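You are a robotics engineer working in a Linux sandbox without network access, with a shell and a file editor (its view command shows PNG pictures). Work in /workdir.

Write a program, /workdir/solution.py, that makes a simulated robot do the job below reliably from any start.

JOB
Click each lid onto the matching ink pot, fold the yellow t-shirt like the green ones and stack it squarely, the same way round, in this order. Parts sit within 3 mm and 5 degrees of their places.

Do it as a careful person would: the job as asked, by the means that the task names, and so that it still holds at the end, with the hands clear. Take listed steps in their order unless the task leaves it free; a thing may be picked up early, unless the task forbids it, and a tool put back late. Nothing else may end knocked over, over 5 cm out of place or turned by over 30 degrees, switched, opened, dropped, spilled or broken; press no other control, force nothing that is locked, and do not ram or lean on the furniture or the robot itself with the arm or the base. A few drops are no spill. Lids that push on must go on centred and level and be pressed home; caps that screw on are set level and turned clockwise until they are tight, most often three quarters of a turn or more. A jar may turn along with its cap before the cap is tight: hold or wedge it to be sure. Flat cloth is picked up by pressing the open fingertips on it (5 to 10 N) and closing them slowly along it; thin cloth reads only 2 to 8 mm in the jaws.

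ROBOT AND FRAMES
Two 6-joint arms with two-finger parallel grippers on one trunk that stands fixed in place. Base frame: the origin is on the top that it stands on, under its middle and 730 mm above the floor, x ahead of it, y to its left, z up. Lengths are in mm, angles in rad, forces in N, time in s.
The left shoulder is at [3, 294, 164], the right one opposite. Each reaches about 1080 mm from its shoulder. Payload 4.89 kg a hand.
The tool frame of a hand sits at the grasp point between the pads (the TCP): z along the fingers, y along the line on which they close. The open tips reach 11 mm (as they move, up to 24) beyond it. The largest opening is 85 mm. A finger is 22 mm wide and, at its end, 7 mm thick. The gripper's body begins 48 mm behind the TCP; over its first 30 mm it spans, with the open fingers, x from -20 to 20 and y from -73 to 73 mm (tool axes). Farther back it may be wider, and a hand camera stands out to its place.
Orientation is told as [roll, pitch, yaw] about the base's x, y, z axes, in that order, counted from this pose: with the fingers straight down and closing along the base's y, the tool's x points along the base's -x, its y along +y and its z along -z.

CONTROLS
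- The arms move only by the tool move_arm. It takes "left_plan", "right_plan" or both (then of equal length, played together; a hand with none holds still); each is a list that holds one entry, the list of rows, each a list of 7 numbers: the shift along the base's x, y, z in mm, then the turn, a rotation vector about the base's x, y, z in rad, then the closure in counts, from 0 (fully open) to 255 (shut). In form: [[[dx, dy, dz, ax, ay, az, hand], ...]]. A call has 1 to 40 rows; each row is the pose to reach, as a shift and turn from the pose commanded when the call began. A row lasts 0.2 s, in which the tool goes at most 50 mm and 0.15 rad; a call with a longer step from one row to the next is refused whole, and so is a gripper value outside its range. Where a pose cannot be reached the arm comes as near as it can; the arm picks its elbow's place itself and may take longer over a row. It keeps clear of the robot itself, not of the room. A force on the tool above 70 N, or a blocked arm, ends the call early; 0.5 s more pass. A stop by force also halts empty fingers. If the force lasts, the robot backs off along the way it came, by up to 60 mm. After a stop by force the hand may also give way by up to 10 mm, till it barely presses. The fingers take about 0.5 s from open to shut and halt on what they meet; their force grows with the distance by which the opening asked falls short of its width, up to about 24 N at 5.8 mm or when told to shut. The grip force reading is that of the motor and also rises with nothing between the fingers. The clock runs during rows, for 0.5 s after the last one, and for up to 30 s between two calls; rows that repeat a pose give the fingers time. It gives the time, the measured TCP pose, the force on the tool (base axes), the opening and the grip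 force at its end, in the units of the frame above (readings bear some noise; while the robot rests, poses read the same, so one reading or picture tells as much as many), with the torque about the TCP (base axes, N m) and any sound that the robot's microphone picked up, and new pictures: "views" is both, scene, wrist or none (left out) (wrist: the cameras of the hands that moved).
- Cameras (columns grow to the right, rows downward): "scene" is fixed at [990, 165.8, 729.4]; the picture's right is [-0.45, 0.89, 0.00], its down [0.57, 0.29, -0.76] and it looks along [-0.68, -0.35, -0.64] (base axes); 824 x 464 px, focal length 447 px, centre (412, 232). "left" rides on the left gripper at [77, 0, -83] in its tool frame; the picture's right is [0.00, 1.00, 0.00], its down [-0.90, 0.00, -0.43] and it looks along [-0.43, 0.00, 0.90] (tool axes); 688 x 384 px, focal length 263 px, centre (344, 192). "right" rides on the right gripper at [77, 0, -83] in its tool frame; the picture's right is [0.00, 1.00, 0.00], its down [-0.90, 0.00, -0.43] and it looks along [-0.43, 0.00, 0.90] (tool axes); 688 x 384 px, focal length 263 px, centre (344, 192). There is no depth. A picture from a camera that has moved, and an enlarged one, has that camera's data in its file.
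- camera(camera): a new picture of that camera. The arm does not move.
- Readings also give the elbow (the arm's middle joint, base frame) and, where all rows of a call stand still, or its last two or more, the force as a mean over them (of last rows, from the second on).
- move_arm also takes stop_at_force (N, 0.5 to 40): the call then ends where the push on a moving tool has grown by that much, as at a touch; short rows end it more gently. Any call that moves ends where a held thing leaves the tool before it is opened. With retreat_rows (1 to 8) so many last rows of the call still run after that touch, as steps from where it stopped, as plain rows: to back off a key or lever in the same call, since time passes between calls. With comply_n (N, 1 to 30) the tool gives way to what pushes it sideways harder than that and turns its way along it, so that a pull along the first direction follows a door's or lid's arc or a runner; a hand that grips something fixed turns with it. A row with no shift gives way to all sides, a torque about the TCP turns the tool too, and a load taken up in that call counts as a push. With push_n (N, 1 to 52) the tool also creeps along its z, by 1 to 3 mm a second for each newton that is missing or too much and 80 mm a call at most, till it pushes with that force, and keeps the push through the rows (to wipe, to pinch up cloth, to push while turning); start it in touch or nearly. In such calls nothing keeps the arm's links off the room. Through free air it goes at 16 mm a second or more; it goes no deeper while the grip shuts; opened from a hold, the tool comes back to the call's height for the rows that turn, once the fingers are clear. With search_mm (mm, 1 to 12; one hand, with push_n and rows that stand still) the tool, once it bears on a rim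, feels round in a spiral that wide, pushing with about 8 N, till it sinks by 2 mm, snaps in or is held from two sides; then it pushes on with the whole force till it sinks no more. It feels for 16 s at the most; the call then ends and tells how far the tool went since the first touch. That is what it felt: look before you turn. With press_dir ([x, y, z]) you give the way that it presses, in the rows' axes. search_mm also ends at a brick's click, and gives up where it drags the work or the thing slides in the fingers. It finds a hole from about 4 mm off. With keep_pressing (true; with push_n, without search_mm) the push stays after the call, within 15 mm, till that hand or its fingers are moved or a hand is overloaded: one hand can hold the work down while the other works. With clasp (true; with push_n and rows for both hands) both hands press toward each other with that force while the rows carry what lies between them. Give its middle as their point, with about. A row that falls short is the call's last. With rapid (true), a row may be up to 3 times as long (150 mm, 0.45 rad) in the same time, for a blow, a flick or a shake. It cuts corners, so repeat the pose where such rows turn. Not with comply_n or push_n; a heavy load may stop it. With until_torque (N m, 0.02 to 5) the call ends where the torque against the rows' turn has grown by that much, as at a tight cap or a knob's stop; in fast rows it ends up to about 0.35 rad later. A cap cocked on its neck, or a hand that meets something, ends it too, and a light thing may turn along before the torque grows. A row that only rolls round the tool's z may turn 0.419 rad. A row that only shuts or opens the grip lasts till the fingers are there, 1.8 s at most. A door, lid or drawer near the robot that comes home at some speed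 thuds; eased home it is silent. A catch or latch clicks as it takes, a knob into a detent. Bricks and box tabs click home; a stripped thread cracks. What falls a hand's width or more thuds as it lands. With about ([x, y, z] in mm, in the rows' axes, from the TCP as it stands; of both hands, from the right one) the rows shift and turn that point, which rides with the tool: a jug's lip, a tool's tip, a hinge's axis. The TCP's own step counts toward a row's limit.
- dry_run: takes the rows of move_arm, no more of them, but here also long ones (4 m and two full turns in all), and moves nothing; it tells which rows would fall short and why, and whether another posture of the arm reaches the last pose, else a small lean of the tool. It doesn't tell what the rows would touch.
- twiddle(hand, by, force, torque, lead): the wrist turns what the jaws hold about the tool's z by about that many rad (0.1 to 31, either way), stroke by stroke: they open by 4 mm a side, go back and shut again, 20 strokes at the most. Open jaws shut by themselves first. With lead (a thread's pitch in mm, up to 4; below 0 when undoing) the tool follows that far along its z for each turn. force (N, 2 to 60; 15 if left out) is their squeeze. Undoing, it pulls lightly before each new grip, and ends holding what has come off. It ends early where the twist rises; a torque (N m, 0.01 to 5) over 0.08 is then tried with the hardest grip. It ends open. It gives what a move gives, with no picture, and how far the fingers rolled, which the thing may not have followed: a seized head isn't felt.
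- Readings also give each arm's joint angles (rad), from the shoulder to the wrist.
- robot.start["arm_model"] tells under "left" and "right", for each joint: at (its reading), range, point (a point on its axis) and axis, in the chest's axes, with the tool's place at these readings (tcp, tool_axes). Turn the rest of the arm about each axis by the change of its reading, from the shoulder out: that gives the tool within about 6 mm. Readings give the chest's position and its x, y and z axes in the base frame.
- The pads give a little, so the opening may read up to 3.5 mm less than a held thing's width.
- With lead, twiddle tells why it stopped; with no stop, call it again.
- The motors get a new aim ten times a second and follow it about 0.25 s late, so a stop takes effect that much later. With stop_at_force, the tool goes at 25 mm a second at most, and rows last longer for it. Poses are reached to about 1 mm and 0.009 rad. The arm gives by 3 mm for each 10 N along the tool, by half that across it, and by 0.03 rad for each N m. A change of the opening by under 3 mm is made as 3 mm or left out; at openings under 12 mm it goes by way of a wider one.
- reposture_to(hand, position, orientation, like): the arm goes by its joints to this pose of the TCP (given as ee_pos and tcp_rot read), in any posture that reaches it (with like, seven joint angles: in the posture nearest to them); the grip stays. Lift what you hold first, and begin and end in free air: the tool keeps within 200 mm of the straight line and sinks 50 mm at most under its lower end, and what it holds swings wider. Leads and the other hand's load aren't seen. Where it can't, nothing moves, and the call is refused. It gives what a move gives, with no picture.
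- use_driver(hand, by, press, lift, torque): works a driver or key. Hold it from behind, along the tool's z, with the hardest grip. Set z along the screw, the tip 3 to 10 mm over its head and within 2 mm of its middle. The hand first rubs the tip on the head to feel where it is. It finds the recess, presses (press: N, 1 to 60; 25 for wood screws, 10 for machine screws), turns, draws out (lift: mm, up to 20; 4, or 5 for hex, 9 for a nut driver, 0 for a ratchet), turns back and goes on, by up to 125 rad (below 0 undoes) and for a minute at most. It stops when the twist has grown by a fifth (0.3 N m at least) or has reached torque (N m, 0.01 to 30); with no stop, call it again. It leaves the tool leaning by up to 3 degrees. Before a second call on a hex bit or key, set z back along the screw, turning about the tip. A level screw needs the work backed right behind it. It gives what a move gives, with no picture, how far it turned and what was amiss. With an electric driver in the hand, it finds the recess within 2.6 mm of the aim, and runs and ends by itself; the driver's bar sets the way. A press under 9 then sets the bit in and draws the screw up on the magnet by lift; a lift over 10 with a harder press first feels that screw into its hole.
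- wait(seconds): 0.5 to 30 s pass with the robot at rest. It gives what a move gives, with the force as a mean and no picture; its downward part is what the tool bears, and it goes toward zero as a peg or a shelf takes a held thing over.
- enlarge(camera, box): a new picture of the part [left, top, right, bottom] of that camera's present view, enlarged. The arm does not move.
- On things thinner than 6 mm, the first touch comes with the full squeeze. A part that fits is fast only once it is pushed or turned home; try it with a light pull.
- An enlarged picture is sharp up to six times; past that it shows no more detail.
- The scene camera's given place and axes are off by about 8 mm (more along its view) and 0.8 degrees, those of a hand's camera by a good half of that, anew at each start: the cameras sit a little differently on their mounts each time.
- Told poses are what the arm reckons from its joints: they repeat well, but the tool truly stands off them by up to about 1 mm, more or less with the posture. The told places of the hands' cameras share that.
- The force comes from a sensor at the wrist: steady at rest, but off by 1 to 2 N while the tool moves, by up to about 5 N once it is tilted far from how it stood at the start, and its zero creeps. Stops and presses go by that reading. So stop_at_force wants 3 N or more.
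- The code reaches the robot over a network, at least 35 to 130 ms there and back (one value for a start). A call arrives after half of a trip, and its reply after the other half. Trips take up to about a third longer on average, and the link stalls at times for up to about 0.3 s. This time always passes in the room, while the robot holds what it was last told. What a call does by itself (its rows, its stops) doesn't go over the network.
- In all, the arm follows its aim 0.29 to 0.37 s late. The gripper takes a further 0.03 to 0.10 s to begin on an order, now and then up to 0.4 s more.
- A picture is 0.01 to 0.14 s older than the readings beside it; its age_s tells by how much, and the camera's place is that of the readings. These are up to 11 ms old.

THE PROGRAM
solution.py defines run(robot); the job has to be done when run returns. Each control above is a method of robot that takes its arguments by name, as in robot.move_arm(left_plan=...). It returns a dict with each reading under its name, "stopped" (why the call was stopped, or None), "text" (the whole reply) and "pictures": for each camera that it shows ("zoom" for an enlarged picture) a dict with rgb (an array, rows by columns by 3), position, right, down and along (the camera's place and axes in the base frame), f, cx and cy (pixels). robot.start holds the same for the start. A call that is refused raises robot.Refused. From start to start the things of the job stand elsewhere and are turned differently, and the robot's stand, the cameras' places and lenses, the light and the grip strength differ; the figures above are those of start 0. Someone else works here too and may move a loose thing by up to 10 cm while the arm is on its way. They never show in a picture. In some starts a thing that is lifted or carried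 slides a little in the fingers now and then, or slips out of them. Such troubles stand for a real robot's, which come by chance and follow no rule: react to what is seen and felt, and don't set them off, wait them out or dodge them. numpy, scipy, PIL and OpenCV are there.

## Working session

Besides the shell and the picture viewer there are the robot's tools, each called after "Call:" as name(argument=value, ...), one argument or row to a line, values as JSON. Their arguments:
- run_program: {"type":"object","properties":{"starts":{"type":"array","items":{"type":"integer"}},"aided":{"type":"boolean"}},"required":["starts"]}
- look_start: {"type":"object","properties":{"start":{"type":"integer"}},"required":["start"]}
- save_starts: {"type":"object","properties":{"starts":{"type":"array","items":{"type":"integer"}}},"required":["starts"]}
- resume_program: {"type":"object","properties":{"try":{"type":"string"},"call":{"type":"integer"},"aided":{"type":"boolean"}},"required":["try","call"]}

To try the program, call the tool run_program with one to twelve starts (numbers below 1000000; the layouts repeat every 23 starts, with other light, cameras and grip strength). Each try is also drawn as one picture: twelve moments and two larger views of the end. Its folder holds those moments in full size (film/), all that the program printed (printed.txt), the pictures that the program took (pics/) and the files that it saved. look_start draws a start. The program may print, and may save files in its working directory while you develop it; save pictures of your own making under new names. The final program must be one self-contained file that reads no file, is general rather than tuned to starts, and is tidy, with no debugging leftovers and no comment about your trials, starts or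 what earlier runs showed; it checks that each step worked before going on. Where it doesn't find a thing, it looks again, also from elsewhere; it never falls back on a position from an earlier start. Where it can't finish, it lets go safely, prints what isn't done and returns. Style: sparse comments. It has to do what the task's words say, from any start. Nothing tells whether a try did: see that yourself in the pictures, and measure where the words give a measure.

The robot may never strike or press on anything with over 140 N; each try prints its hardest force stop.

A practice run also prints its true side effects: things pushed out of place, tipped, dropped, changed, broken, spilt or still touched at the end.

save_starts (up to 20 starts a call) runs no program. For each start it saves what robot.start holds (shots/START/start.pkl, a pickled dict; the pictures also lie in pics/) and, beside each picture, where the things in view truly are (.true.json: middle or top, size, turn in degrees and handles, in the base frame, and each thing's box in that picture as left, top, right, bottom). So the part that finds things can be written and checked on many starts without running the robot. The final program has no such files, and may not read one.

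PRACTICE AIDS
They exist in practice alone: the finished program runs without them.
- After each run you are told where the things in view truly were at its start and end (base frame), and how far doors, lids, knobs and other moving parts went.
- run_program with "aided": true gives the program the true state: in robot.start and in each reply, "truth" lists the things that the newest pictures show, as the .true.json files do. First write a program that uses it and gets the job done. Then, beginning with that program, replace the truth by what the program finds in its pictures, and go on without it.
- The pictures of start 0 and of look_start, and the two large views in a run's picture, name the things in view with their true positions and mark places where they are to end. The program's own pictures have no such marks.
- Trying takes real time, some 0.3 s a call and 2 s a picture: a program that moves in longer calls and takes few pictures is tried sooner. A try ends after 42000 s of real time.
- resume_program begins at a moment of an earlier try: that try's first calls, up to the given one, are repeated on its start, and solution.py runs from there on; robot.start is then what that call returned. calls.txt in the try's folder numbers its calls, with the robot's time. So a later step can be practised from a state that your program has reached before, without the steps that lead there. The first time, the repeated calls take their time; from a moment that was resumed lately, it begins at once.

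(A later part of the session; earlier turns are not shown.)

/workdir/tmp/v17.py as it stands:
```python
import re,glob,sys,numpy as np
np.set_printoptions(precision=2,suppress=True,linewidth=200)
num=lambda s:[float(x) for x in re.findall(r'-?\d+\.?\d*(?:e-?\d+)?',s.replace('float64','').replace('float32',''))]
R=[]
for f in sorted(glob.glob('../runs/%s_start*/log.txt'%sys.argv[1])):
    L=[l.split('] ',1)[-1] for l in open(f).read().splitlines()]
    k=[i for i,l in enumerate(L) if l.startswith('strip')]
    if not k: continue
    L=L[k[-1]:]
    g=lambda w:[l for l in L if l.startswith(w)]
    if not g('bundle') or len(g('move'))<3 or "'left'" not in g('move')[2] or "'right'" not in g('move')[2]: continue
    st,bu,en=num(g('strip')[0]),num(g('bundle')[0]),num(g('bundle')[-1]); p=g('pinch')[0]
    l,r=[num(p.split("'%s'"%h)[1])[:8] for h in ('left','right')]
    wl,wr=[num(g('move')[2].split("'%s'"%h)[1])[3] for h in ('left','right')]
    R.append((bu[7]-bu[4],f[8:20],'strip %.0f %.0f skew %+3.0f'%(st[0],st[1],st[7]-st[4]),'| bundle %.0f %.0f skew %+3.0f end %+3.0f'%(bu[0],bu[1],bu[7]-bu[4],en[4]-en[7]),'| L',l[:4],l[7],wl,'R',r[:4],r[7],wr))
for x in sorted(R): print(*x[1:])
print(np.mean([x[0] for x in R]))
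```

```bash
cd /workdir/tmp && python v17.py 058 2>&1 | tail -30; python sm.py 058 2>&1 | tail -40
```

```text
058_start196 strip 431 170 skew  -4 | bundle 228 184 skew -10 end  -8 | L [0.0, 0.6, 0.6, 1.0] 3.5 3.1 R [1.0, 0.0, 0.0, 1.0] 2.7 2.3
058_start192 strip 440 179 skew  -5 | bundle 218 189 skew  -5 end +10 | L [0.0, 0.6, 0.6, 0.5] 3.6 3.6 R [1.0, 0.0, 0.0, 1.0] 2.8 2.8
058_start195 strip 435 165 skew  -6 | bundle 219 172 skew  -4 end +13 | L [1.0, 0.8, 0.8, 1.0] 4.1 4.1 R [1.0, 0.3, 0.0, 1.0] 3.1 3.1
058_start289 strip 438 184 skew  +6 | bundle 229 196 skew  -4 end  +6 | L [0.0, 0.6, 0.6, 0.5] 1.9 1.9 R [1.0, 0.0, 0.0, 1.0] 3.0 3.0
058_start288 strip 441 179 skew  -4 | bundle 219 176 skew  +1 end  +2 | L [0.0, 0.6, 0.6, 1.0] 3.6 3.2 R [1.0, 0.3, 0.0, 1.0] 3.6 3.6
058_start283 strip 437 173 skew -10 | bundle 221 180 skew  +3 end  +9 | L [0.0, 0.6, 0.6, 1.0] 5.6 5.0 R [1.0, 0.0, 0.0, 1.0] 3.6 3.3
058_start194 strip 420 163 skew  +6 | bundle 222 173 skew  +4 end  -2 | L [1.0, 0.8, 0.8, 1.0] 3.6 3.6 R [1.0, 0.3, 0.0, 1.0] 3.6 3.6
058_start217 strip 436 159 skew +13 | bundle 224 169 skew  +8 end  +8 | L [0.0, 0.6, 0.6, 1.0] 1.5 1.5 R [1.0, 0.0, -0.3, 1.0] 3.3 3.3
058_start284 strip 437 178 skew -18 | bundle 225 188 skew +12 end  +7 | L [0.0, 0.6, 0.6, 0.5] 1.5 1.5 R [1.0, 0.0, 0.0, 1.0] 2.8 2.5
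0.47996919498275603
192 (415) B- 4.3 B- <cuff2:19,cuff3:40> 8.4/8.0 spa446 T282_264_284 dra251 3.2/2.0 B.98:5/5@1 X-2 3.2/3.6 3.2/2.8 bul3 st440x179 2.8/3.6 bu218x189 sh-120,-0 sh0,140 6.9/6.9 bu225x189 out11 M0.29/0.41 sh-2,-131 sh119,-2 bu225x188 (3930)
194 (917) B- 3.2 B- <cuff2:16,cuff3:35> 8.3/7.2 STOP: spa436 T290_274_319 dra229 3.6/2.9 B.97:33/4@-9 dra44 2.9/3.2 B.0:24/8@-7 X44 for64 2.2/2.5 B.0:21/7@-5 X-3 3.2/3.2 3.6/2.9 bul38 2.5 bul9 st420x163 3.6/3.6 bu222x173 sh-3,180 8.3/7.2 bu231x169 out8 M0.34/0.80 sh-0,-174 bu233x172 (4722)
195 (414) B- 5.3 B- <cuff2:20,cuff3:37> 4.3/7.2 spa447 T280_257_289 dra252 4.1/2.4 B.0:15/6@-1 X2 3.6/3.1 2.9/4.1 bul2 st435x165 3.1/4.1 bu219x172 sh-4,140 8.4/7.2 bu234x190 out22 sh0,-26 bu233x190 out21 sh1,-25 bu228x189 M0.78/0.87 sh-0,-134 bu236x184 (4082)
196 (440) B- 3.5 B- <cuff2:21,cuff3:37> 3.1/4.3 spa446 T290_284_287 dra239 2.3/2.7 B.0:10/4@-5 X-3 3.1/2.7 3.1/3.5 bul6 st431x170 2.7/3.5 bu228x184 sh-3,180 5.5/5.9 bu226x197 out12 sh-0,16 bu228x196 out10 M0.31/0.35 sh-3,-176 bu226x194 (3892)
217 (362) B- 4.1 B- <cuff2:22,cuff3:41> 6.7/6.3 STOP: spa445 T293_284_314 dra226 3.3/3.0 B.99:12/4@-12 X-5 3.0/4.4 2.2/3.3 bul56 3.0 bul2 st436x159 3.3/1.5 bu224x169 sh-3,180 9.2/6.7 bunanx526 out162 M24.07/11.63 sh-0,-173 bu240x176 bu240x177 bu241x179 bu238x179 bu240x178 <run_path>.Unfinished: the pile is not back in its place (4259)
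279 (558) B- 4.3 B- <cuff2:23,cuff3:40> 7.3/5.9 spa446 T285_263_302 dra242 4.0/2.3 B.98:20/7@-16 X-2 3.3/3.3 2.3/0.0 2.3 bul39 3.3 bul16 3.6 bul1 st415x148 3.3/0.0 st409x161 4.3/0.0 st396x164 5.9/1.3 st369x168 run_path>.Unfinished: the shirt does not lie neatly folded on the pile (4562)
283 (381) B- 4.0 B- <cuff2:20,cuff3:36> 7.6/6.9 spa447 T260_265_259 dra260 2.6/2.3 B.97:27/3@4 for59 3.3/2.3 B.96:14/6@3 X-3 3.6/3.6 B.96:21/4@4 X-2 4.3/3.3 2.6/3.3 bul9 st437x173 3.6/5.6 bu221x180 sh-90,4 sh7,180 7.6/7.3 bu226x181 out11 M0.16/0.55 sh-9,-172 sh89,-5 bu224x183 (4355)
284 (423) B- 3.2 B- <cuff2:15,cuff3:39> 6.8/4.8 STOP: spa446 T284_268_278 dra252 3.5/3.5 B.99:13/3@2 X-3 3.5/3.5 2.8/3.2 bul2 st437x178 2.8/1.5 bu225x188 sh-120,-0 sh0,160 7.2/5.5 bu226x180 out5 M0.15/0.35 sh-3,-152 sh120,-2 bu224x181 (3870)
288 (479) B- 8.4 B- <cuff2:21,cuff3:37> 7.6/6.5 STOP: spa435 T294_272_302 dra238 3.6/3.6 B.0:17/6@1 X3 for49 2.5/2.5 B.0:8/4@4 X-1 3.6/2.9 2.9/3.2 bul6 st441x179 3.6/3.6 bu219x176 sh-3,180 6.5/6.5 bu220x188 out10 M0.46/0.45 sh-0,-173 bu219x186 (4124)
289 (517) B- 4.2 B- <cuff2:13,cuff3:37> 5.7/6.1 spa446 T286_236_254 dra260 2.7/2.3 B.99:2/4@-5 X-2 3.4/3.0 3.0/3.0 bul3 st438x181 3.0/0.0 st438x181 3.0/0.0 st438x184 3.0/1.9 bu229x196 sh-90,-2 sh-3,120 6.8/5.3 bu228x192 out7 M0.38/0.25 sh-0,-112 sh90,0 bu225x192 (4669)
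```

```bash
cd /workdir && sed -n 1,330p src/g_job.py
```

```text
# ---------------------------------------------------------------- the shirt

FLAT = both_sides([*SHAPE, (0, HEM[1])])
HUNG = both_sides([(0, 0), (250, 0), (250, 45), (180, 75), (180, 400), (0, 400)])
OUT_OF_REACH = 60.0
SPREADING_TRIES, FOLDING_TRIES = 30, 3


def cheapest(choices, enough=1.5, **options):
    """The best of some (extra cost, function that plans a pinch), which are tried in their order."""
    best, least = None, np.inf
    for extra, plan, *purpose in sorted(choices, key=lambda choice: choice[0]):
        if least < extra + enough or np.isinf(extra):
            break
        choice = plan(**options)
        if choice.cost + extra < least:
            best, least = choice, choice.cost + extra
            best.purpose = purpose and purpose[0]
    return best, least


class Shirt:
    def __init__(self, arms, pots):
        self.arms, self.pots = arms, pots
        self.table = self.spot = self.held = self.fetched = self.home = self.stacked = None
        self.goals, self.tries = [], iter(range(SPREADING_TRIES))

    def plan(self, ways, shift=0.0, **options):
        return partial(pinch, self.arms, self.table.things(shift), *ways, **options)

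    def ready(self, choices):
        """Brings the hands over the cloth for the best of some pinches that they can do; gives that pinch or None."""
        for _ in range(4):
            grip, _ = cheapest(choices, styles=90)
            say('ready', _)  # dev
            if grip is None or grip.approach():
                return grip
        return None

    # looking

    def picture(self, spot, distance, radius, hands=HANDS):
        hand = self.arms.view(at(spot, 0), distance, hands, radius=radius) or "scene"
        pic = self.arms.picture(hand)
        return {**pic, "robot": robot_pixels(self.arms, hand, pic)}

    def look(self, distance=570, radius=230, z=5.0, folded=False):
        """The shirt's outline, seen whole if that can be done."""
        best = None
        for attempt in range(4):
            hands = HANDS if attempt % 2 else HANDS[::-1]
            pic = self.picture(self.spot, distance + 40 * attempt, radius + 25 * attempt, hands)
            shirt = find_shirt(pic, self.spot, z=z, folded=folded)
            devlook(self, pic, shirt)  # dev
            if shirt is None:
                seen = find_shirt(self.arms.picture("scene"), self.table.axes.neck, 650, 15.0)
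                self.spot = self.table.axes.spot(350 * (attempt - 1), -150) if seen is None else seen.middle
                continue
            self.spot = shirt.middle
            best = shirt if best is None or shirt.cut < best.cut else best
            if best.cut < 25:
                break
        if best is None:
            raise Unfinished("the yellow shirt was not found")
        return best

    def look_pile(self, *spots):
        """Finds the pile near some spots, or near where it is reckoned to be."""
        best, most = None, 0.55
        for spot in spots or self.table.pile.lie.neck + 150 * np.vstack([0 * Z, RING[::20]]):
            for distance in (470, 500, 540):
                pic = self.picture(spot, distance, 150, HANDS[::-1])
                fit, lie = find_pile(pic, spot)
                devpile(self, fit, lie, pic)  # dev
                fit, spot = min(fit, 1.05 - min(norm(lie.neck - spot), 90) / 200), lie.neck
                if self.table.pile and lie.down @ self.table.pile.lie.down < 0.6:
                    fit -= 0.12
                if fit > most:
                    best, most = lie, fit
                if not 0.3 < fit < 0.7:
                    break
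            if most >= 0.7:
                break
        if best is None:
            raise Unfinished("the pile of green shirts was not found")
        self.table.pile = Pile(best)
        return best.neck

    def survey(self):
        scene = self.arms.picture("scene")
        mat = find_mat(scene)
        spots = [at(spot, 0) for spot in ((450, -250), (450, 200), (250, -600))]
        spot = mat.middle if mat else spots.pop(0)
        for _ in range(4):
            pic = self.picture(spot, 560, 270)
            mat = find_mat(pic, spot)
            if mat and norm(mat.middle - spot) < 70:
                break
            spot = mat.middle if mat else spots.pop(0) if spots else spot
        else:
            raise Unfinished("the table could not be made out")
        self.table = table = Table(rectangle(mat.outline), self.pots)
        _, inner, outer = find_edges(pic, table.axes, table.width / 2)
        table.front = inner + np.clip(outer - inner, 10, 60)
        say('table', table.axes.neck, np.degrees(table.axes.angle), table.length, table.width, inner, outer)  # dev
        self.home = self.look_pile(*(table.axes.spot(*spot) for spot in ((-350, 90), (-350, -200), (0, 0), (350, 0))))
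        seen = find_shirt(scene, table.axes.neck, 650, 30.0)
        self.spot = seen.middle if seen else table.axes.neck
        self.choose_goals()

    def choose_goals(self):
        """Ranks the places at which the shirt could be folded."""
        table = self.table
        turns = np.radians([0, 7, 14, 21, -7])
        places = [(cost + 8 * abs(skew), goal) for skew in turns
                  for cost, goal in table.places(FLAT, both_sides([(200, 125), (135, 420)]), [np.pi - skew])[:2]]
        self.goals = sorted(((cost + self.fold_cost(goal), goal) for cost, goal in places), key=lambda goal: goal[0])
        say('goals', [(round(c, 1), g.neck[:2], round(np.degrees(g.angle - table.axes.angle))) for c, g in self.goals])  # dev

    def fold_cost(self, lie):
        hems = [{s: (s * (HALF + more / 2), HEM[1] + more) for s in (1, -1)} for more in (0, 14)]
        cost, at_worst = (cheapest(self.half_choices(lie, corners))[1] for corners in hems)
        cost = 0.7 * cost + 0.3 * min(at_worst, cost + 20)
        for s in (-1, 1):
            if np.isfinite(cost):
                cuff, hem = lie.spot(s * CUFF[0], CUFF[1]), lie.spot(s * HEM[0], HEM[1])
                cost += cheapest(self.side_choices(lie, s, cuff, hem, 14.0), 3)[1]
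        return min(cost, OUT_OF_REACH)

    # spreading

    def fetch(self, shirt, tip, outward):
        """Draws one tip of a heap out toward the middle of the table."""
        radial, spot = heading(tip - shirt.middle), self.table.hold(tip, outward, 12)
        tip, floor = spot + 12 * outward, spot[2]
        goal = self.table.within_reach(at(tip, 0), outward, shirt.middle)
        goal = goal + 20 * unit(self.table.axes.spot(100, 40) - goal)
        choices = []
        for skew in (0, 0.3, -0.3, 0.7, -0.7):
            first = radial - 1.13 + skew
            pick = tip - 12 * level(radial + 0.1) - 4 * level(first)
            near = pick + 0.15 * (goal - pick)
            via = (near + goal) / 2
            for base in BASES.values():
                via = via + max(0.0, 260 - norm((via - base)[:2])) * unit(at(via - base, 0))
            for share in (0.6, 0.2):
                last = first + share * wrap(heading(goal - shirt.middle) - radial)
                way = [stop(pick, floor, first), stop(near, floor + 64, first),
                       stop(via, floor + 80, (first + last) / 2), stop(goal, 12, last)]
                choices.append((8 * abs(skew) + 5 * (0.6 - share), self.plan([way], opening=30, sweep=0)))
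        grip = self.ready(choices)
        if grip is None:
            raise Unfinished("the shirt is out of reach")
        if grip.take():
            grip.move(25)
            self.fetched = at(grip.tips(grip.hands[0]), 0) + 20 * unit(goal - shirt.middle)
            self.spot = (goal + shirt.middle) / 2
        grip.release(34)

    def hang_and_lay(self, grip, most):
        """Lifts, draws the edge between the hands taut, and lays the cloth; true if both hands kept hold of it."""
        self.fetched = None
        if not (grip.take() and grip.move(40, 3) and (width := grip.stretch(most)) and grip.holding()):
            if grip.trail and grip.holders():
                self.fetched = at(grip.ways[grip.holders()[0]][0], 0)
            say('note', 'LOST')  # dev
            grip.undo()
            return False
        say('span', width, most)  # dev
        devpeek(self, 'hang', (grip.tips("left") + grip.tips("right")) / 2 - 200 * Z)  # dev
        grip.widen(width - (2 if width > most - 2 else 8))
        grip.move(18, 6, finish=True)
        laid = grip.move(20, finish=True)
        self.held = [at(grip.tips(h), 0) for h in HANDS]
        self.spot = at(np.mean([way[[4, -1], :2] for way in grip.ways.values()], (0, 1)), 0)
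        grip.release()
        return laid

    def by_cuffs(self, picks, span):
        """Lays the shirt on its front, its neck where it is to be, and draws out the rest by the hem."""
        facing, choices = heading(picks[0] - picks[1]) - np.pi / 2, []
        for cost, goal in (goal for goal in self.goals if abs(wrap(goal[1].angle + np.pi - facing)) < 2.3):
            end = goal.spot(-22, max(-40.0, goal.local(self.table.brink(goal, -50))[1]))
            for a, b in product((0, 0.6, -0.6), (0, 0.7, -0.7)):
                ways = lay_ways(picks, facing, end, goal.angle + np.pi, True, 325, span, (a, b), short=70.0)
                plan = self.plan(ways, opening=34, sweep=0, inward=0.3, strict=5.0)
                choices.append((cost + 3 * abs(a) + 3 * abs(b), plan, goal))
        grip = self.ready(choices)
        if grip and self.hang_and_lay(grip, span) and norm(self.held[0] - self.held[1]) > span - 35:
            goal = grip.purpose
            shirt = self.look(500, 200)
            edge = shirt.outline * [1, 1, 0]
            across, down = goal.local(edge)
            across = across - goal.local(shirt.middle)[0]
            hem = {s: edge[np.argmax(s * across + 1.5 * down - 999 * (s * across > HEM[0] + 30))] for s in (1, -1)}
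            below = goal.local(np.array([hem[1], hem[-1]]))[1] - down.min()
            say('note', 'T%.0f,%.0f,%.0f' % ((hem[1] - hem[-1]) @ goal.left, *below))  # dev
            if 215 < (hem[1] - hem[-1]) @ goal.left < 380 and below.min() > 120:
                self.draw_back(goal, goal, hem, min(260.0, HEM[1] + 90 - below.mean()), 100)
        return bool(grip)

    def lay_choices(self, picks, span, most, neck=None, **options):
        """Ways to lay the shirt out by any two points, if it can be done toward where it is to be folded.

        neck is, if known, where its neck would point if it were laid on its front with no turn of the hands."""
        facing = heading(picks[0] - picks[1]) + np.pi / 2
        aside = self.table.places(HUNG, both_sides([(span / 2, 20), (span / 2, 380)]), np.arange(-4, 5) * 0.65)
        ends = [(cost, goal.spot(0, HEM[1] - 24), goal.angle) for cost, goal in self.goals[:5]]
        ends += [(cost + self.goals[0][0] + 12, lie.neck, lie.angle + np.pi) for cost, lie in aside]
        choices, best = [], self.goals[0][1]
        for (cost, end, angle), over, short in product(ends, (True, False), (0, 55, 110)):
            swing = wrap(angle + np.pi * (not over) - facing)
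            off = wrap(angle - best.angle, np.pi) / 5 if neck is None else wrap(neck + swing - best.angle - np.pi)
            if abs(swing) < 2.2:
                ways = lay_ways(picks, facing, end, angle, over, 415, span, short=short)
                choices.append((cost + 2 * abs(swing) + 25 * abs(off) + short / 8,
                                self.plan(ways, inward=0.3, **options), most))
        return choices

    def lay(self, choices):
        grip = self.ready(choices)
        if grip:
            say('note', 'E')  # dev
            self.hang_and_lay(grip, grip.purpose)
        return bool(grip)

    def by_tips(self, shirt):
        """Takes a crumpled shirt by two of its tips, or first draws one of them out."""
        table, axes = self.table, self.table.axes
        for tips in (shirt.tips(), [(p, unit(p - shirt.middle), 0.1) for p in shirt.outline[::20]]):
            tips = [tip for tip in tips if table.hold(*tip[:2], 24) is not None]
            if tips:
                break
        fetched, held, self.fetched, self.held = self.fetched, self.held, None, None
        if fetched is not None:
            first = min(tips, key=lambda tip: norm(tip[0] - fetched))
            second = max((tip for tip in tips if norm(tip[0] - first[0]) > 220),
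                         key=lambda tip: unit(tip[0] - first[0]) @ axes.down, default=None)
            second and devpair(self, (first, second))  # dev
            if second and self.by_cuffs([table.hold(*first[:2], 16), table.hold(*second[:2], 24)], CUFF_SPAN):
                return
        if fetched is not None or held:
            for pair in likely_pairs(shirt, tips, held)[:4]:
                devpair(self, pair)  # dev
                picks = [table.hold(*tip[:2], 20) for tip in pair]
                span = np.clip(norm(pair[0][0] - pair[1][0]), 300, 430)
                if self.lay(self.lay_choices(picks, span, 450, opening=46, sweep=0)):
                    return
        self.fetch(shirt, *max(tips, key=lambda tip: tip[0] @ (axes.down + 0.15 * axes.left) + 200 * tip[2])[:2])

    def drag(self, choices):
        grip = self.ready([(extra, self.plan(ways, inward=0.2, strict=1.0)) for extra, ways in choices])
        if grip:
            if grip.take() and grip.move(16):
                self.spot = self.spot + 0.6 * at(np.mean([way[-1] - way[0] for way in grip.ways.values()], 0), 0)
            grip.release()
        return bool(grip)

    def draw_back(self, lie, goal, hem, wanted, least):
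        """Draws the shirt toward the robot by its hem, which unrolls what is turned under; true if there was room."""
        picks = np.array([hem[s] - 24 * s * lie.left - 24 * lie.down for s in (1, -1)])
        ends = {d: steered(picks, lie, goal, d) + np.outer([2, -2], goal.left)
                for d in np.arange(wanted, min(wanted, least) - 1, -20)}
        say('draw', wanted)  # dev
        return self.drag([((wanted - d) / 8, drag_ways(picks, end, -lie.down))
                          for d, end in ends.items() if self.table.clearance(end + 24 * lie.down).min() > -15])

    def draw_on(self, lie, goal, shirt, distance, lift=16.0, apart=210.0):
        """Draws the shirt away from the robot by its shoulders, which opens a pleat; true if the hands could do it."""
        across, down = lie.local(shirt.points * [1, 1, 0])
        picks = np.array([lie.spot(u, extent(down, across, u)[0] + 24) for u in (apart / 2, -apart / 2)])
        distance = min(distance, self.table.ahead(shirt))
        say('forward', distance)  # dev
        ends = [(extra, steered(picks, lie, goal, -share * distance)) for extra, share in ((0, 1), (6, 0.7))]
        return distance > 15 and self.drag([(extra, drag_ways(picks, end, lie.down, lift)) for extra, end in ends])

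    def smooth_sleeves(self, body):
        grip = self.ready([(0, self.plan(sleeve_ways(body.lie, body.cuff)))])
        if grip:
            if grip.take() and grip.move(40, 1):
                grip.move(8, ramp=1, stop_at_force=3.5)
            grip.release()
        return bool(grip)

    def flatten(self, body, drags):
        """One more pull at a shirt that lies on its front; false if none is needed or none can be made."""
        shirt, lie, ahead = body.shirt, body.lie, self.table.ahead(body.shirt)
        cost, goal = min(self.goals, key=lambda goal: goal[0] + 40 * abs(wrap(goal[1].angle - lie.angle)))
        behind = lie.local(shirt.outline)[1].min() + 8 - lie.local(goal.neck)[1]
        draw_on, draw_back = partial(self.draw_on, lie, goal, shirt), partial(self.draw_back, lie, goal, body.hem)
        if body.flat(drags):
            excess = self.fold_cost(lie) - cost
            say('note', 'X%.0f' % excess)  # dev
            if excess < (2 if abs(behind) > 18 else 12):
                return False
            if behind < -18:
                return draw_back(-behind, 20)
            return behind > 18 and draw_on(behind) or excess > 12 and draw_back(120, 20)
        lift = np.clip(0.6 * body.short, 16, 110)
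        if body.rough < 9 or body.short > 130:
            wanted = body.short + 30
            drawn = ahead > 0.7 * wanted and draw_on(max(wanted, behind), lift)
            return drawn or draw_back(max(wanted + 10 - ahead, 40), 30)
        wanted = 2 * (max(body.short, 0) + body.rough) + 15
        return draw_back(wanted, 0.6 * wanted if ahead > 50 else 30) or draw_on(wanted, lift)

    def lay_anew(self, body, hem_first):
        """Lays the shirt again by its cuffs or by its hem; one that has to be turned far gets part of the way."""
        shirt, lie, face_down = body.shirt, body.lie, not body.shows_print
        neck, choices = lie.angle + np.pi * face_down, []
        if body.has_hem:
            hem = [body.hem[s] - 18 * s * lie.left - 28 * lie.down for s in (1, -1)]
            choices = self.lay_choices(hem, 284, 350, neck if body.short < 135 or body.has_cuffs else None, opening=44)
            if hem_first and self.lay(choices):
                return True
        sides = (-1, 1) if face_down else (1, -1)
        cuffs = [self.table.hold(body.cuff[s], shirt.outward(body.cuff[s]), 22) for s in sides]
        if body.has_cuffs and all(cuff is not None for cuff in cuffs):
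            if self.by_cuffs(cuffs, CUFF_SPAN + 15):
                return True
            choices += self.lay_choices(cuffs, CUFF_SPAN, CUFF_SPAN, neck, opening=36, sweep=0)
        return self.lay(choices)

    def spread(self):
        """Lays the shirt out flat on its front, with its neck away from the robot."""
        smoothed, hem_first, shorts, view = False, False, [], (420, 130, 12.0)
        for _ in self.tries:
            shirt, view = self.look(*(view if self.fetched is None else (450, 170, 8.0))), ()
```

```bash
cd /workdir && sed -n 330,620p src/g_job.py; cat src/h_run.py
```

```text
            shirt, view = self.look(*(view if self.fetched is None else (450, 170, 8.0))), ()
            body = Body(shirt)
            lie = body.lie
            say('body', round(body.fit, 2), np.round([body.short, body.rough]), body.print, np.round(body.wings), shirt.area, lie.neck[:2], round(np.degrees(wrap(lie.angle - self.table.axes.angle - np.pi))))  # dev
            body.has_cuffs and not body.has_hem and say('note', 'Y' + 'P' * int(body.shows_print))  # dev
            if body.has_hem and not body.shows_print and body.short < 200 and lie.down @ self.table.axes.down < -0.8:
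                self.fetched = None
                stuck = len(shorts) > 5 or len(shorts) > 1 and body.short > max(shorts[-2] - 12, 40)
                if not stuck and self.flatten(body, len(shorts)):
                    shorts.append(body.short)
                    continue
                if body.flat() and self.fold_cost(lie) < max(OUT_OF_REACH, self.goals[0][0] + 1):
                    if sum(body.wings) > 425 and min(body.wings) > 205 or smoothed or not self.smooth_sleeves(body):
                        return body
                    smoothed = True
                    continue
            smoothed, hem_first, shorts = False, bool(shorts) and not hem_first, []
            if not self.lay_anew(body, hem_first):
                self.by_tips(shirt)
        raise Unfinished("the shirt could not be spread out")

    # folding

    def side_choices(self, lie, s, cuff, hem, z):
        """Ways to fold in a side by its sleeve and its lower end, or by the one of these that still lies out."""
        inward, choices = -s * lie.left, []
        out = [s * lie.local(p)[0] - HALF for p in (cuff, hem)]
        sleeves = [(2 * abs(a), [side_way(cuff + 32 * inward + 10 * lie.down, inward, 2 * out[0] - 66, z, a)])
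                   for a in (0, 0.6, -0.6, 1.2, -1.2) if out[0] > 55]
        ends = [(up / 25 + 2 * abs(a),
                 [side_way(hem + 26 * inward - (16 + up) * lie.down, inward, 2 * out[1] - less, 11.0, a)])
                for up, less in ((0, 42), (50, 54), (100, 54)) for a in (0, 0.6, -0.6) if out[1] > 40]
        for cost, upper in sleeves or [(0, [])]:
            choices += [(cost + more, self.plan(upper + lower)) for more, lower in ends or [(0, [])] if upper + lower]
        return choices

    def half_choices(self, lie, corners):
        return [(slide / 30 + 3 * (scoop == 0),
                 self.plan(half_ways(lie, corners, slide, scoop), opening=46, inward=0.3, strict=1.5, stiff=3.0))
                for slide in (0, 50) for scoop in (-0.12, 0)]

    def tuck_choices(self, shirt, lie):
        """Ways to draw in the place at which the strip bulges most."""
        lie, length, width = box_of(shirt, lie)
        across, down = lie.local(shirt.outline * [1, 1, 0])
        k = np.abs(across).argmax()
        bulge, inward = abs(across[k]) - np.clip(width / 2, HALF - 6, HALF + 3), -np.sign(across[k]) * lie.left
        pick = lie.spot(across[k], np.clip(down[k], 45, length - 20)) + 22 * inward
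        say('bulge', bulge, across[k], down[k], width)  # dev
        return [(2 * abs(a), self.plan([side_way(pick, inward, 2 * bulge + 4, 18.0, a)]))
                for a in (0, 0.6, -0.6) if bulge > 12]

    def fold_in(self, choices):
        grip = self.ready(choices)
        if grip is None:
            return False
        if grip.take():
            for hand, way in grip.ways.items():
                # where only the upper ply is caught, the lower one lags behind
                if self.arms.width(hand) < 2.9 and norm(way[-1, :2] - way[0, :2]) < 130:
                    way[:, :2] += np.outer(np.linspace(0, 14, len(way)), unit(way[-1, :2] - way[0, :2]))
            grip.move(22, finish=True)
        grip.release(floor=6)
        return True

    def fold_sides(self, body):
        """Folds both sides in, as far as the hands reach them; gives the outline that this leaves."""
        lie, shirt = body.lie, body.shirt
        for s, z in ((-1, 12.0), (1, 18.0)):
            for _ in range(3):
                cuff, hem = marks_of(shirt, lie)
                choices = self.side_choices(lie, s, cuff[s], hem[s], z)
                if not choices:
                    break
                if not self.fold_in(choices):
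                    return shirt
                shirt = self.look()
            # the other side makes up half of what this crease lies off its line
            across, down = lie.local(shirt.points * [1, 1, 0])
            crease = np.median([extent(s * across, down, row)[1] for row in range(60, 400, 40)])
            lie = Lie(lie.spot(s * np.clip(crease - HALF, -20, 20) / 2, 0.0), lie.angle)
        for _ in range(3):
            if not self.fold_in(self.tuck_choices(shirt, lie)):
                break
            shirt = self.look()
        return shirt

    def fold_half(self, shirt, lie):
        """Folds the hem up to the shoulders; false if the strip has lost its shape."""
        inset = 0.0
        for _ in range(5):
            lie, length, width = box_of(shirt, lie)
            lie = Lie(lie.spot(0, 8.0), lie.angle)
            corners = {s: (across - s * inset, down) for s, (across, down) in corners_of(shirt, lie).items()}
            say('strip', length, width, corners)  # dev
            if length < 380 or abs(width - 2 * HALF) > 35:
                return False
            grip = self.ready(self.half_choices(lie, corners))
            if grip is None:
                if not self.draw_on(lie, lie, shirt, 40, apart=width - 36):
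                    return False
            elif grip.take(9, 12) and grip.move(28, len(grip.ways["left"]) - 5):
                apart = min(width - 28, corners[1][0] - corners[-1][0] - 2)
                grip.widen(min(apart, grip.stretch(apart)))
                devpeek(self, 'halfway', (grip.tips('left') + grip.tips('right')) / 2 - 70 * Z, 150)  # dev
                if grip.move(28):
                    grip.release(30, 13)
                    self.spot = lie.spot(0, FOLD / 2)
                    return True
            if grip:
                grip.undo()
                inset = (inset + 11) % 27
            shirt = self.look()
        return False

    # stacking

    def push_choices(self, face, toward, distance):
        """Ways to push level against a point with the sides of the fingertips, the best first."""
        choices = []
        for flip, pitch in ((0, 0.12), (0, 0.3), (0, 0.55), (np.pi, 0.12), (np.pi, 0.3), (np.pi, 0.55), (np.pi, 0.8)):
            r = lean(tool(heading(toward) + flip), toward, pitch)
            p = face + 11 * (np.cos(pitch) + np.sin(pitch)) * (Z - toward)
            steps = ((-30, 110), (-22, 0), (distance / 2, 0), (distance, 0), (distance - 25, 110))
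            way = np.array([p + u * toward + z * Z for u, z in steps])
            for hand in HANDS:
                cost, parking = self.arms.rate(hand, way[None], r)
                choices.append((cost[0] + 6 * abs(pitch - 0.3) + flip / 3, hand, parking[0], way, r))
        return sorted((choice for choice in choices if np.isfinite(choice[0])), key=lambda choice: choice[0])

    def push(self, face, toward, distance, opening=85.0):
        """Pushes against a point; gives how far beyond it the fingertips went."""
        arms = self.arms
        for _, hand, parking, way, r in self.push_choices(face, toward, distance):
            way = way - (tip_reach(opening) - 11) * r[:, 2]
            if (arms.enter(hand, way[0], r, parking, counts(opening))
                    and arms.possible({hand: [(p, r, 0.0) for p in way[1:]]})):
                down = arms.go(hand, (way[1],), step=5, stop_at_force=5) or arms.pos(hand)[2] < way[1, 2] + 8
                if down and arms.go(hand, (way[1] + 30 * toward,), step=8):
                    arms.go(hand, (way[3],), step=min(16, distance / 3))
                gone = max(0.0, distance + (arms.pos(hand) - way[3]) @ toward)
                say('shove', hand, gone > distance - 8, distance * toward, arms.force(hand), odd(arms.last))  # dev
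                back = arms.pos(hand) - 24 * down * toward
                arms.go(hand, (back,), (at(back, way[0, 2]),), step=25)
                return gone
        return 0.0

    def shove(self, shift):
        """Slides the pile along one of its axes; true if it went all the way."""
        pile, toward, distance = self.table.pile, unit(shift), norm(shift)
        gone = self.push(pile.lie.neck + pile.face(toward), toward, distance) if distance >= 10 else 0.0
        pile.lie = Lie(pile.lie.neck + gone * toward, pile.lie.angle)
        return gone > distance - 10

    def trim(self, shirt, lie):
        """Pats in what sticks out at a side of the stacked shirt; false if nothing does."""
        out, face, toward = bulge_of(shirt, lie)
        allowed = 7 if np.ptp(lie.local(shirt.outline)[0]) > Pile.width + 21 else 13
        say('note', 'out%.0f' % out)  # dev
        return out > allowed and self.push(at(face, Pile.top - 4), toward, out + 4, opening=24.0) > 0

    def stack_plan(self, lie, corners, shift=0.0):
        pile, length = self.table.pile, (corners[1][1] + corners[-1][1]) / 2
        goal = Lie(pile.lie.spot(1.0, 5 - length / 2) + shift, pile.lie.angle)
        return self.plan(stack_ways(lie, corners, goal, pile.top), shift, opening=BITE + 14, inward=0.2, stiff=12.0)

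    def bundle(self, lie):
        """The folded shirt: its outline, its axes from the neck, and the corners of its fold."""
        floor = Pile.top * bool(self.stacked)
        shirt = self.look(415 + floor, 150, 15 + floor, True)
        _, length, width = box_of(shirt, lie)  # dev
        lie = box_of(shirt, lie)[0]
        lie = Lie(lie.spot(0, 8.0), lie.angle)
        say('bundle', length, width, corners_of(shirt, lie))  # dev
        return shirt, lie, corners_of(shirt, lie)

    def moves_of_pile(self, shirt, lie, corners):
        """The two pushes, toward the robot and then sideways, that bring the pile within reach of both hands."""
        pile = self.table.pile
        side = pile.lie.left * np.sign((shirt.middle - pile.lie.neck) @ pile.lie.left)
        others = np.vstack([shirt.outline, BASES["right"] + 110 * RING])
        best, least = None, np.inf
        shifts = product((0, *range(60, 461, 20)), range(0, 271, 30))
        for extra, back, over in sorted((u / 130 + v / 70 + (v > 0), v, u) for u, v in shifts):
            first, second = -back * pile.lie.down, over * side
            end = pile.lie.neck + first + second
            if extra + 1.5 > least or min(pile.distance(others - first - u * second).min() for u in (0, 0.5, 1)) < 12:
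                continue
            cost = extra + self.stack_plan(lie, corners, first + second + 14 * (pile.lie.down - side))().cost
            for start, shift in zip((pile.lie.neck, end - second, end, end - second), (first, second, -second, -first)):
                if cost < least and norm(shift) > 0:
                    pushes = self.push_choices(start + pile.face(unit(shift)), unit(shift), norm(shift))
                    cost += pushes[0][0] / 2 if pushes else np.inf
            if cost < least:
                best, least = (first, second), cost
        say('moves', least, best)  # dev
        if best is None:
            raise Unfinished("both hands cannot reach the pile")
        return best

    def return_pile(self):
        for _ in range(5):
            pile = self.table.pile
            shift = self.home - pile.lie.neck
            if norm(shift) < 20:
                return
            for axis in (pile.lie.left, pile.lie.down):
                self.shove((shift @ axis) * axis)
            self.find_stack()
        if norm(self.home - self.table.pile.lie.neck) > 40:
            raise Unfinished("the pile is not back in its place")

    def find_stack(self):
        """Finds the pile again, by the yellow shirt if that lies on it."""
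        pile = self.table.pile
        if self.stacked:
            self.spot = pile.lie.neck
            shirt, lie, _ = self.bundle(pile.lie)
            pile.lie = Lie(shirt.middle - self.stacked[0], lie.angle - self.stacked[1])
        else:
            self.look_pile()

    def misfit(self, shirt, lie):
        """How far the stacked shirt lies off the pile, and how far it is from neat, both as shares of what will do."""
        pile = self.table.pile
        size = np.array([pile.width + 3, pile.length + 4])
        lie, length, width = box_of(shirt, lie)
        collar = collar_of(shirt, lie)
        outline = np.array(pile.lie.local(shirt.outline))
        edges = np.array([outline.max(1), -outline.min(1)]) - size / 2
        out = np.abs(lie.local(shirt.outline)[0]).max() - width / 2
        place = max(np.abs(edges).max() / 25, abs(wrap(lie.angle - pile.lie.angle)) / 0.19)
        aside = 2 if collar is None else abs(lie.local(collar)[0]) / 32
        shape = max(*np.abs(size - [width, length]) / 25, out / 15, aside)
        say('misfit', edges.ravel(), round(np.degrees(wrap(lie.angle - pile.lie.angle))), round(width), round(length), round(out), collar is not None and round(lie.local(collar)[0]))  # dev
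        return place, shape

    def stack(self, lie):
        """Turns the folded shirt over onto the pile, and lays it again if it is askew; true if it lies there neatly."""
        shirt, lie, corners = self.bundle(lie)
        drift = self.look_pile() - self.home
        self.home = self.home + max(0.0, norm(drift) - 25) * unit(drift)
        place = shape = np.inf
        for attempt in range(4):
            size = np.array(corners[1]) + corners[-1] * np.array([-1, 1])
            if abs(size[0] - 2 * HALF) > 45 or abs(size[1] / 2 - FOLD) > 50:
                break
            if not self.stacked:
                all(map(self.shove, self.moves_of_pile(shirt, lie, corners)))
                self.look_pile()
            pile = self.table.pile
            grip = self.ready([(0, self.stack_plan(lie, corners))])
            if grip is None:
                continue
            if grip.take(9, 12) and min(map(self.arms.width, HANDS)) > 3 and grip.move(22, 3):
                devpeek(self, 'carry', (grip.tips('left') + grip.tips('right')) / 2 - 90 * Z, 170)  # dev
                grip.move(16, finish=True)
                grip.release(30, pile.top)
                self.spot, lie, self.stacked = pile.lie.neck, pile.lie, (0.0, 0.0)
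            else:
                grip.undo()
            shirt, lie, corners = self.bundle(lie)
            if self.stacked:
                for _ in range(2):
                    if not self.trim(shirt, lie):
                        break
                    shirt, lie, corners = self.bundle(lie)
                devtruth(self, 'laid')  # dev
                self.stacked = shirt.middle - pile.lie.neck, lie.angle - pile.lie.angle
                place, shape = self.misfit(shirt, lie)
                say('note', 'M%.2f/%.2f' % (place, shape))  # dev
                if place < 0.85 + 0.1 * attempt or shape > 1.1:
                    break
        return max(place, shape) < 1.1

    def put_away(self):
        self.survey()
        for _ in range(FOLDING_TRIES):
            body, self.stacked = self.spread(), None
            if self.fold_half(self.fold_sides(body), body.lie):
                try:
                    if self.stack(body.lie):
                        return
                finally:
                    self.return_pile()
        raise Unfinished("the shirt does not lie neatly folded on the pile")


# ---------------------------------------------------------------- the job

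def stand_clear(arms):
    """Sets down what a hand still holds, and takes both hands up."""
    for hand in HANDS:
        if arms.grip[hand] > 250 and arms.width(hand) > 1:
            arms.go(hand, (at(arms.pos(hand), 30),), step=5, stop_at_force=4)
            arms.go(hand, (None, None, counts(50)))
    for hand in HANDS:
        if arms.pos(hand)[2] < 170:
            arms.go(hand, (at(arms.pos(hand), 190),), step=30)


def run(robot):
    arms, undone = Arms(robot), []
    arms.robot = Spy(robot)  # dev

    def attempt(what, step, *args):
        try:
            step(*args)
        except Exception as trouble:
            devtrouble()  # dev
            undone.append(f"{what} ({trouble})")
            stand_clear(arms)

    pots = Pots(arms)
    attempt("the lids", pots.survey)
    for colour in pots.order:
        if not LIDS: break  # dev
        attempt(f"the {colour} lid", pots.close, colour)
    shirt = Shirt(arms, list(pots.pots.values()))
    attempt("the shirt", shirt.put_away)
    stand_clear(arms)
    devend(shirt)  # dev
    print("Not done: " + "; ".join(undone) if undone else "Done.")
```

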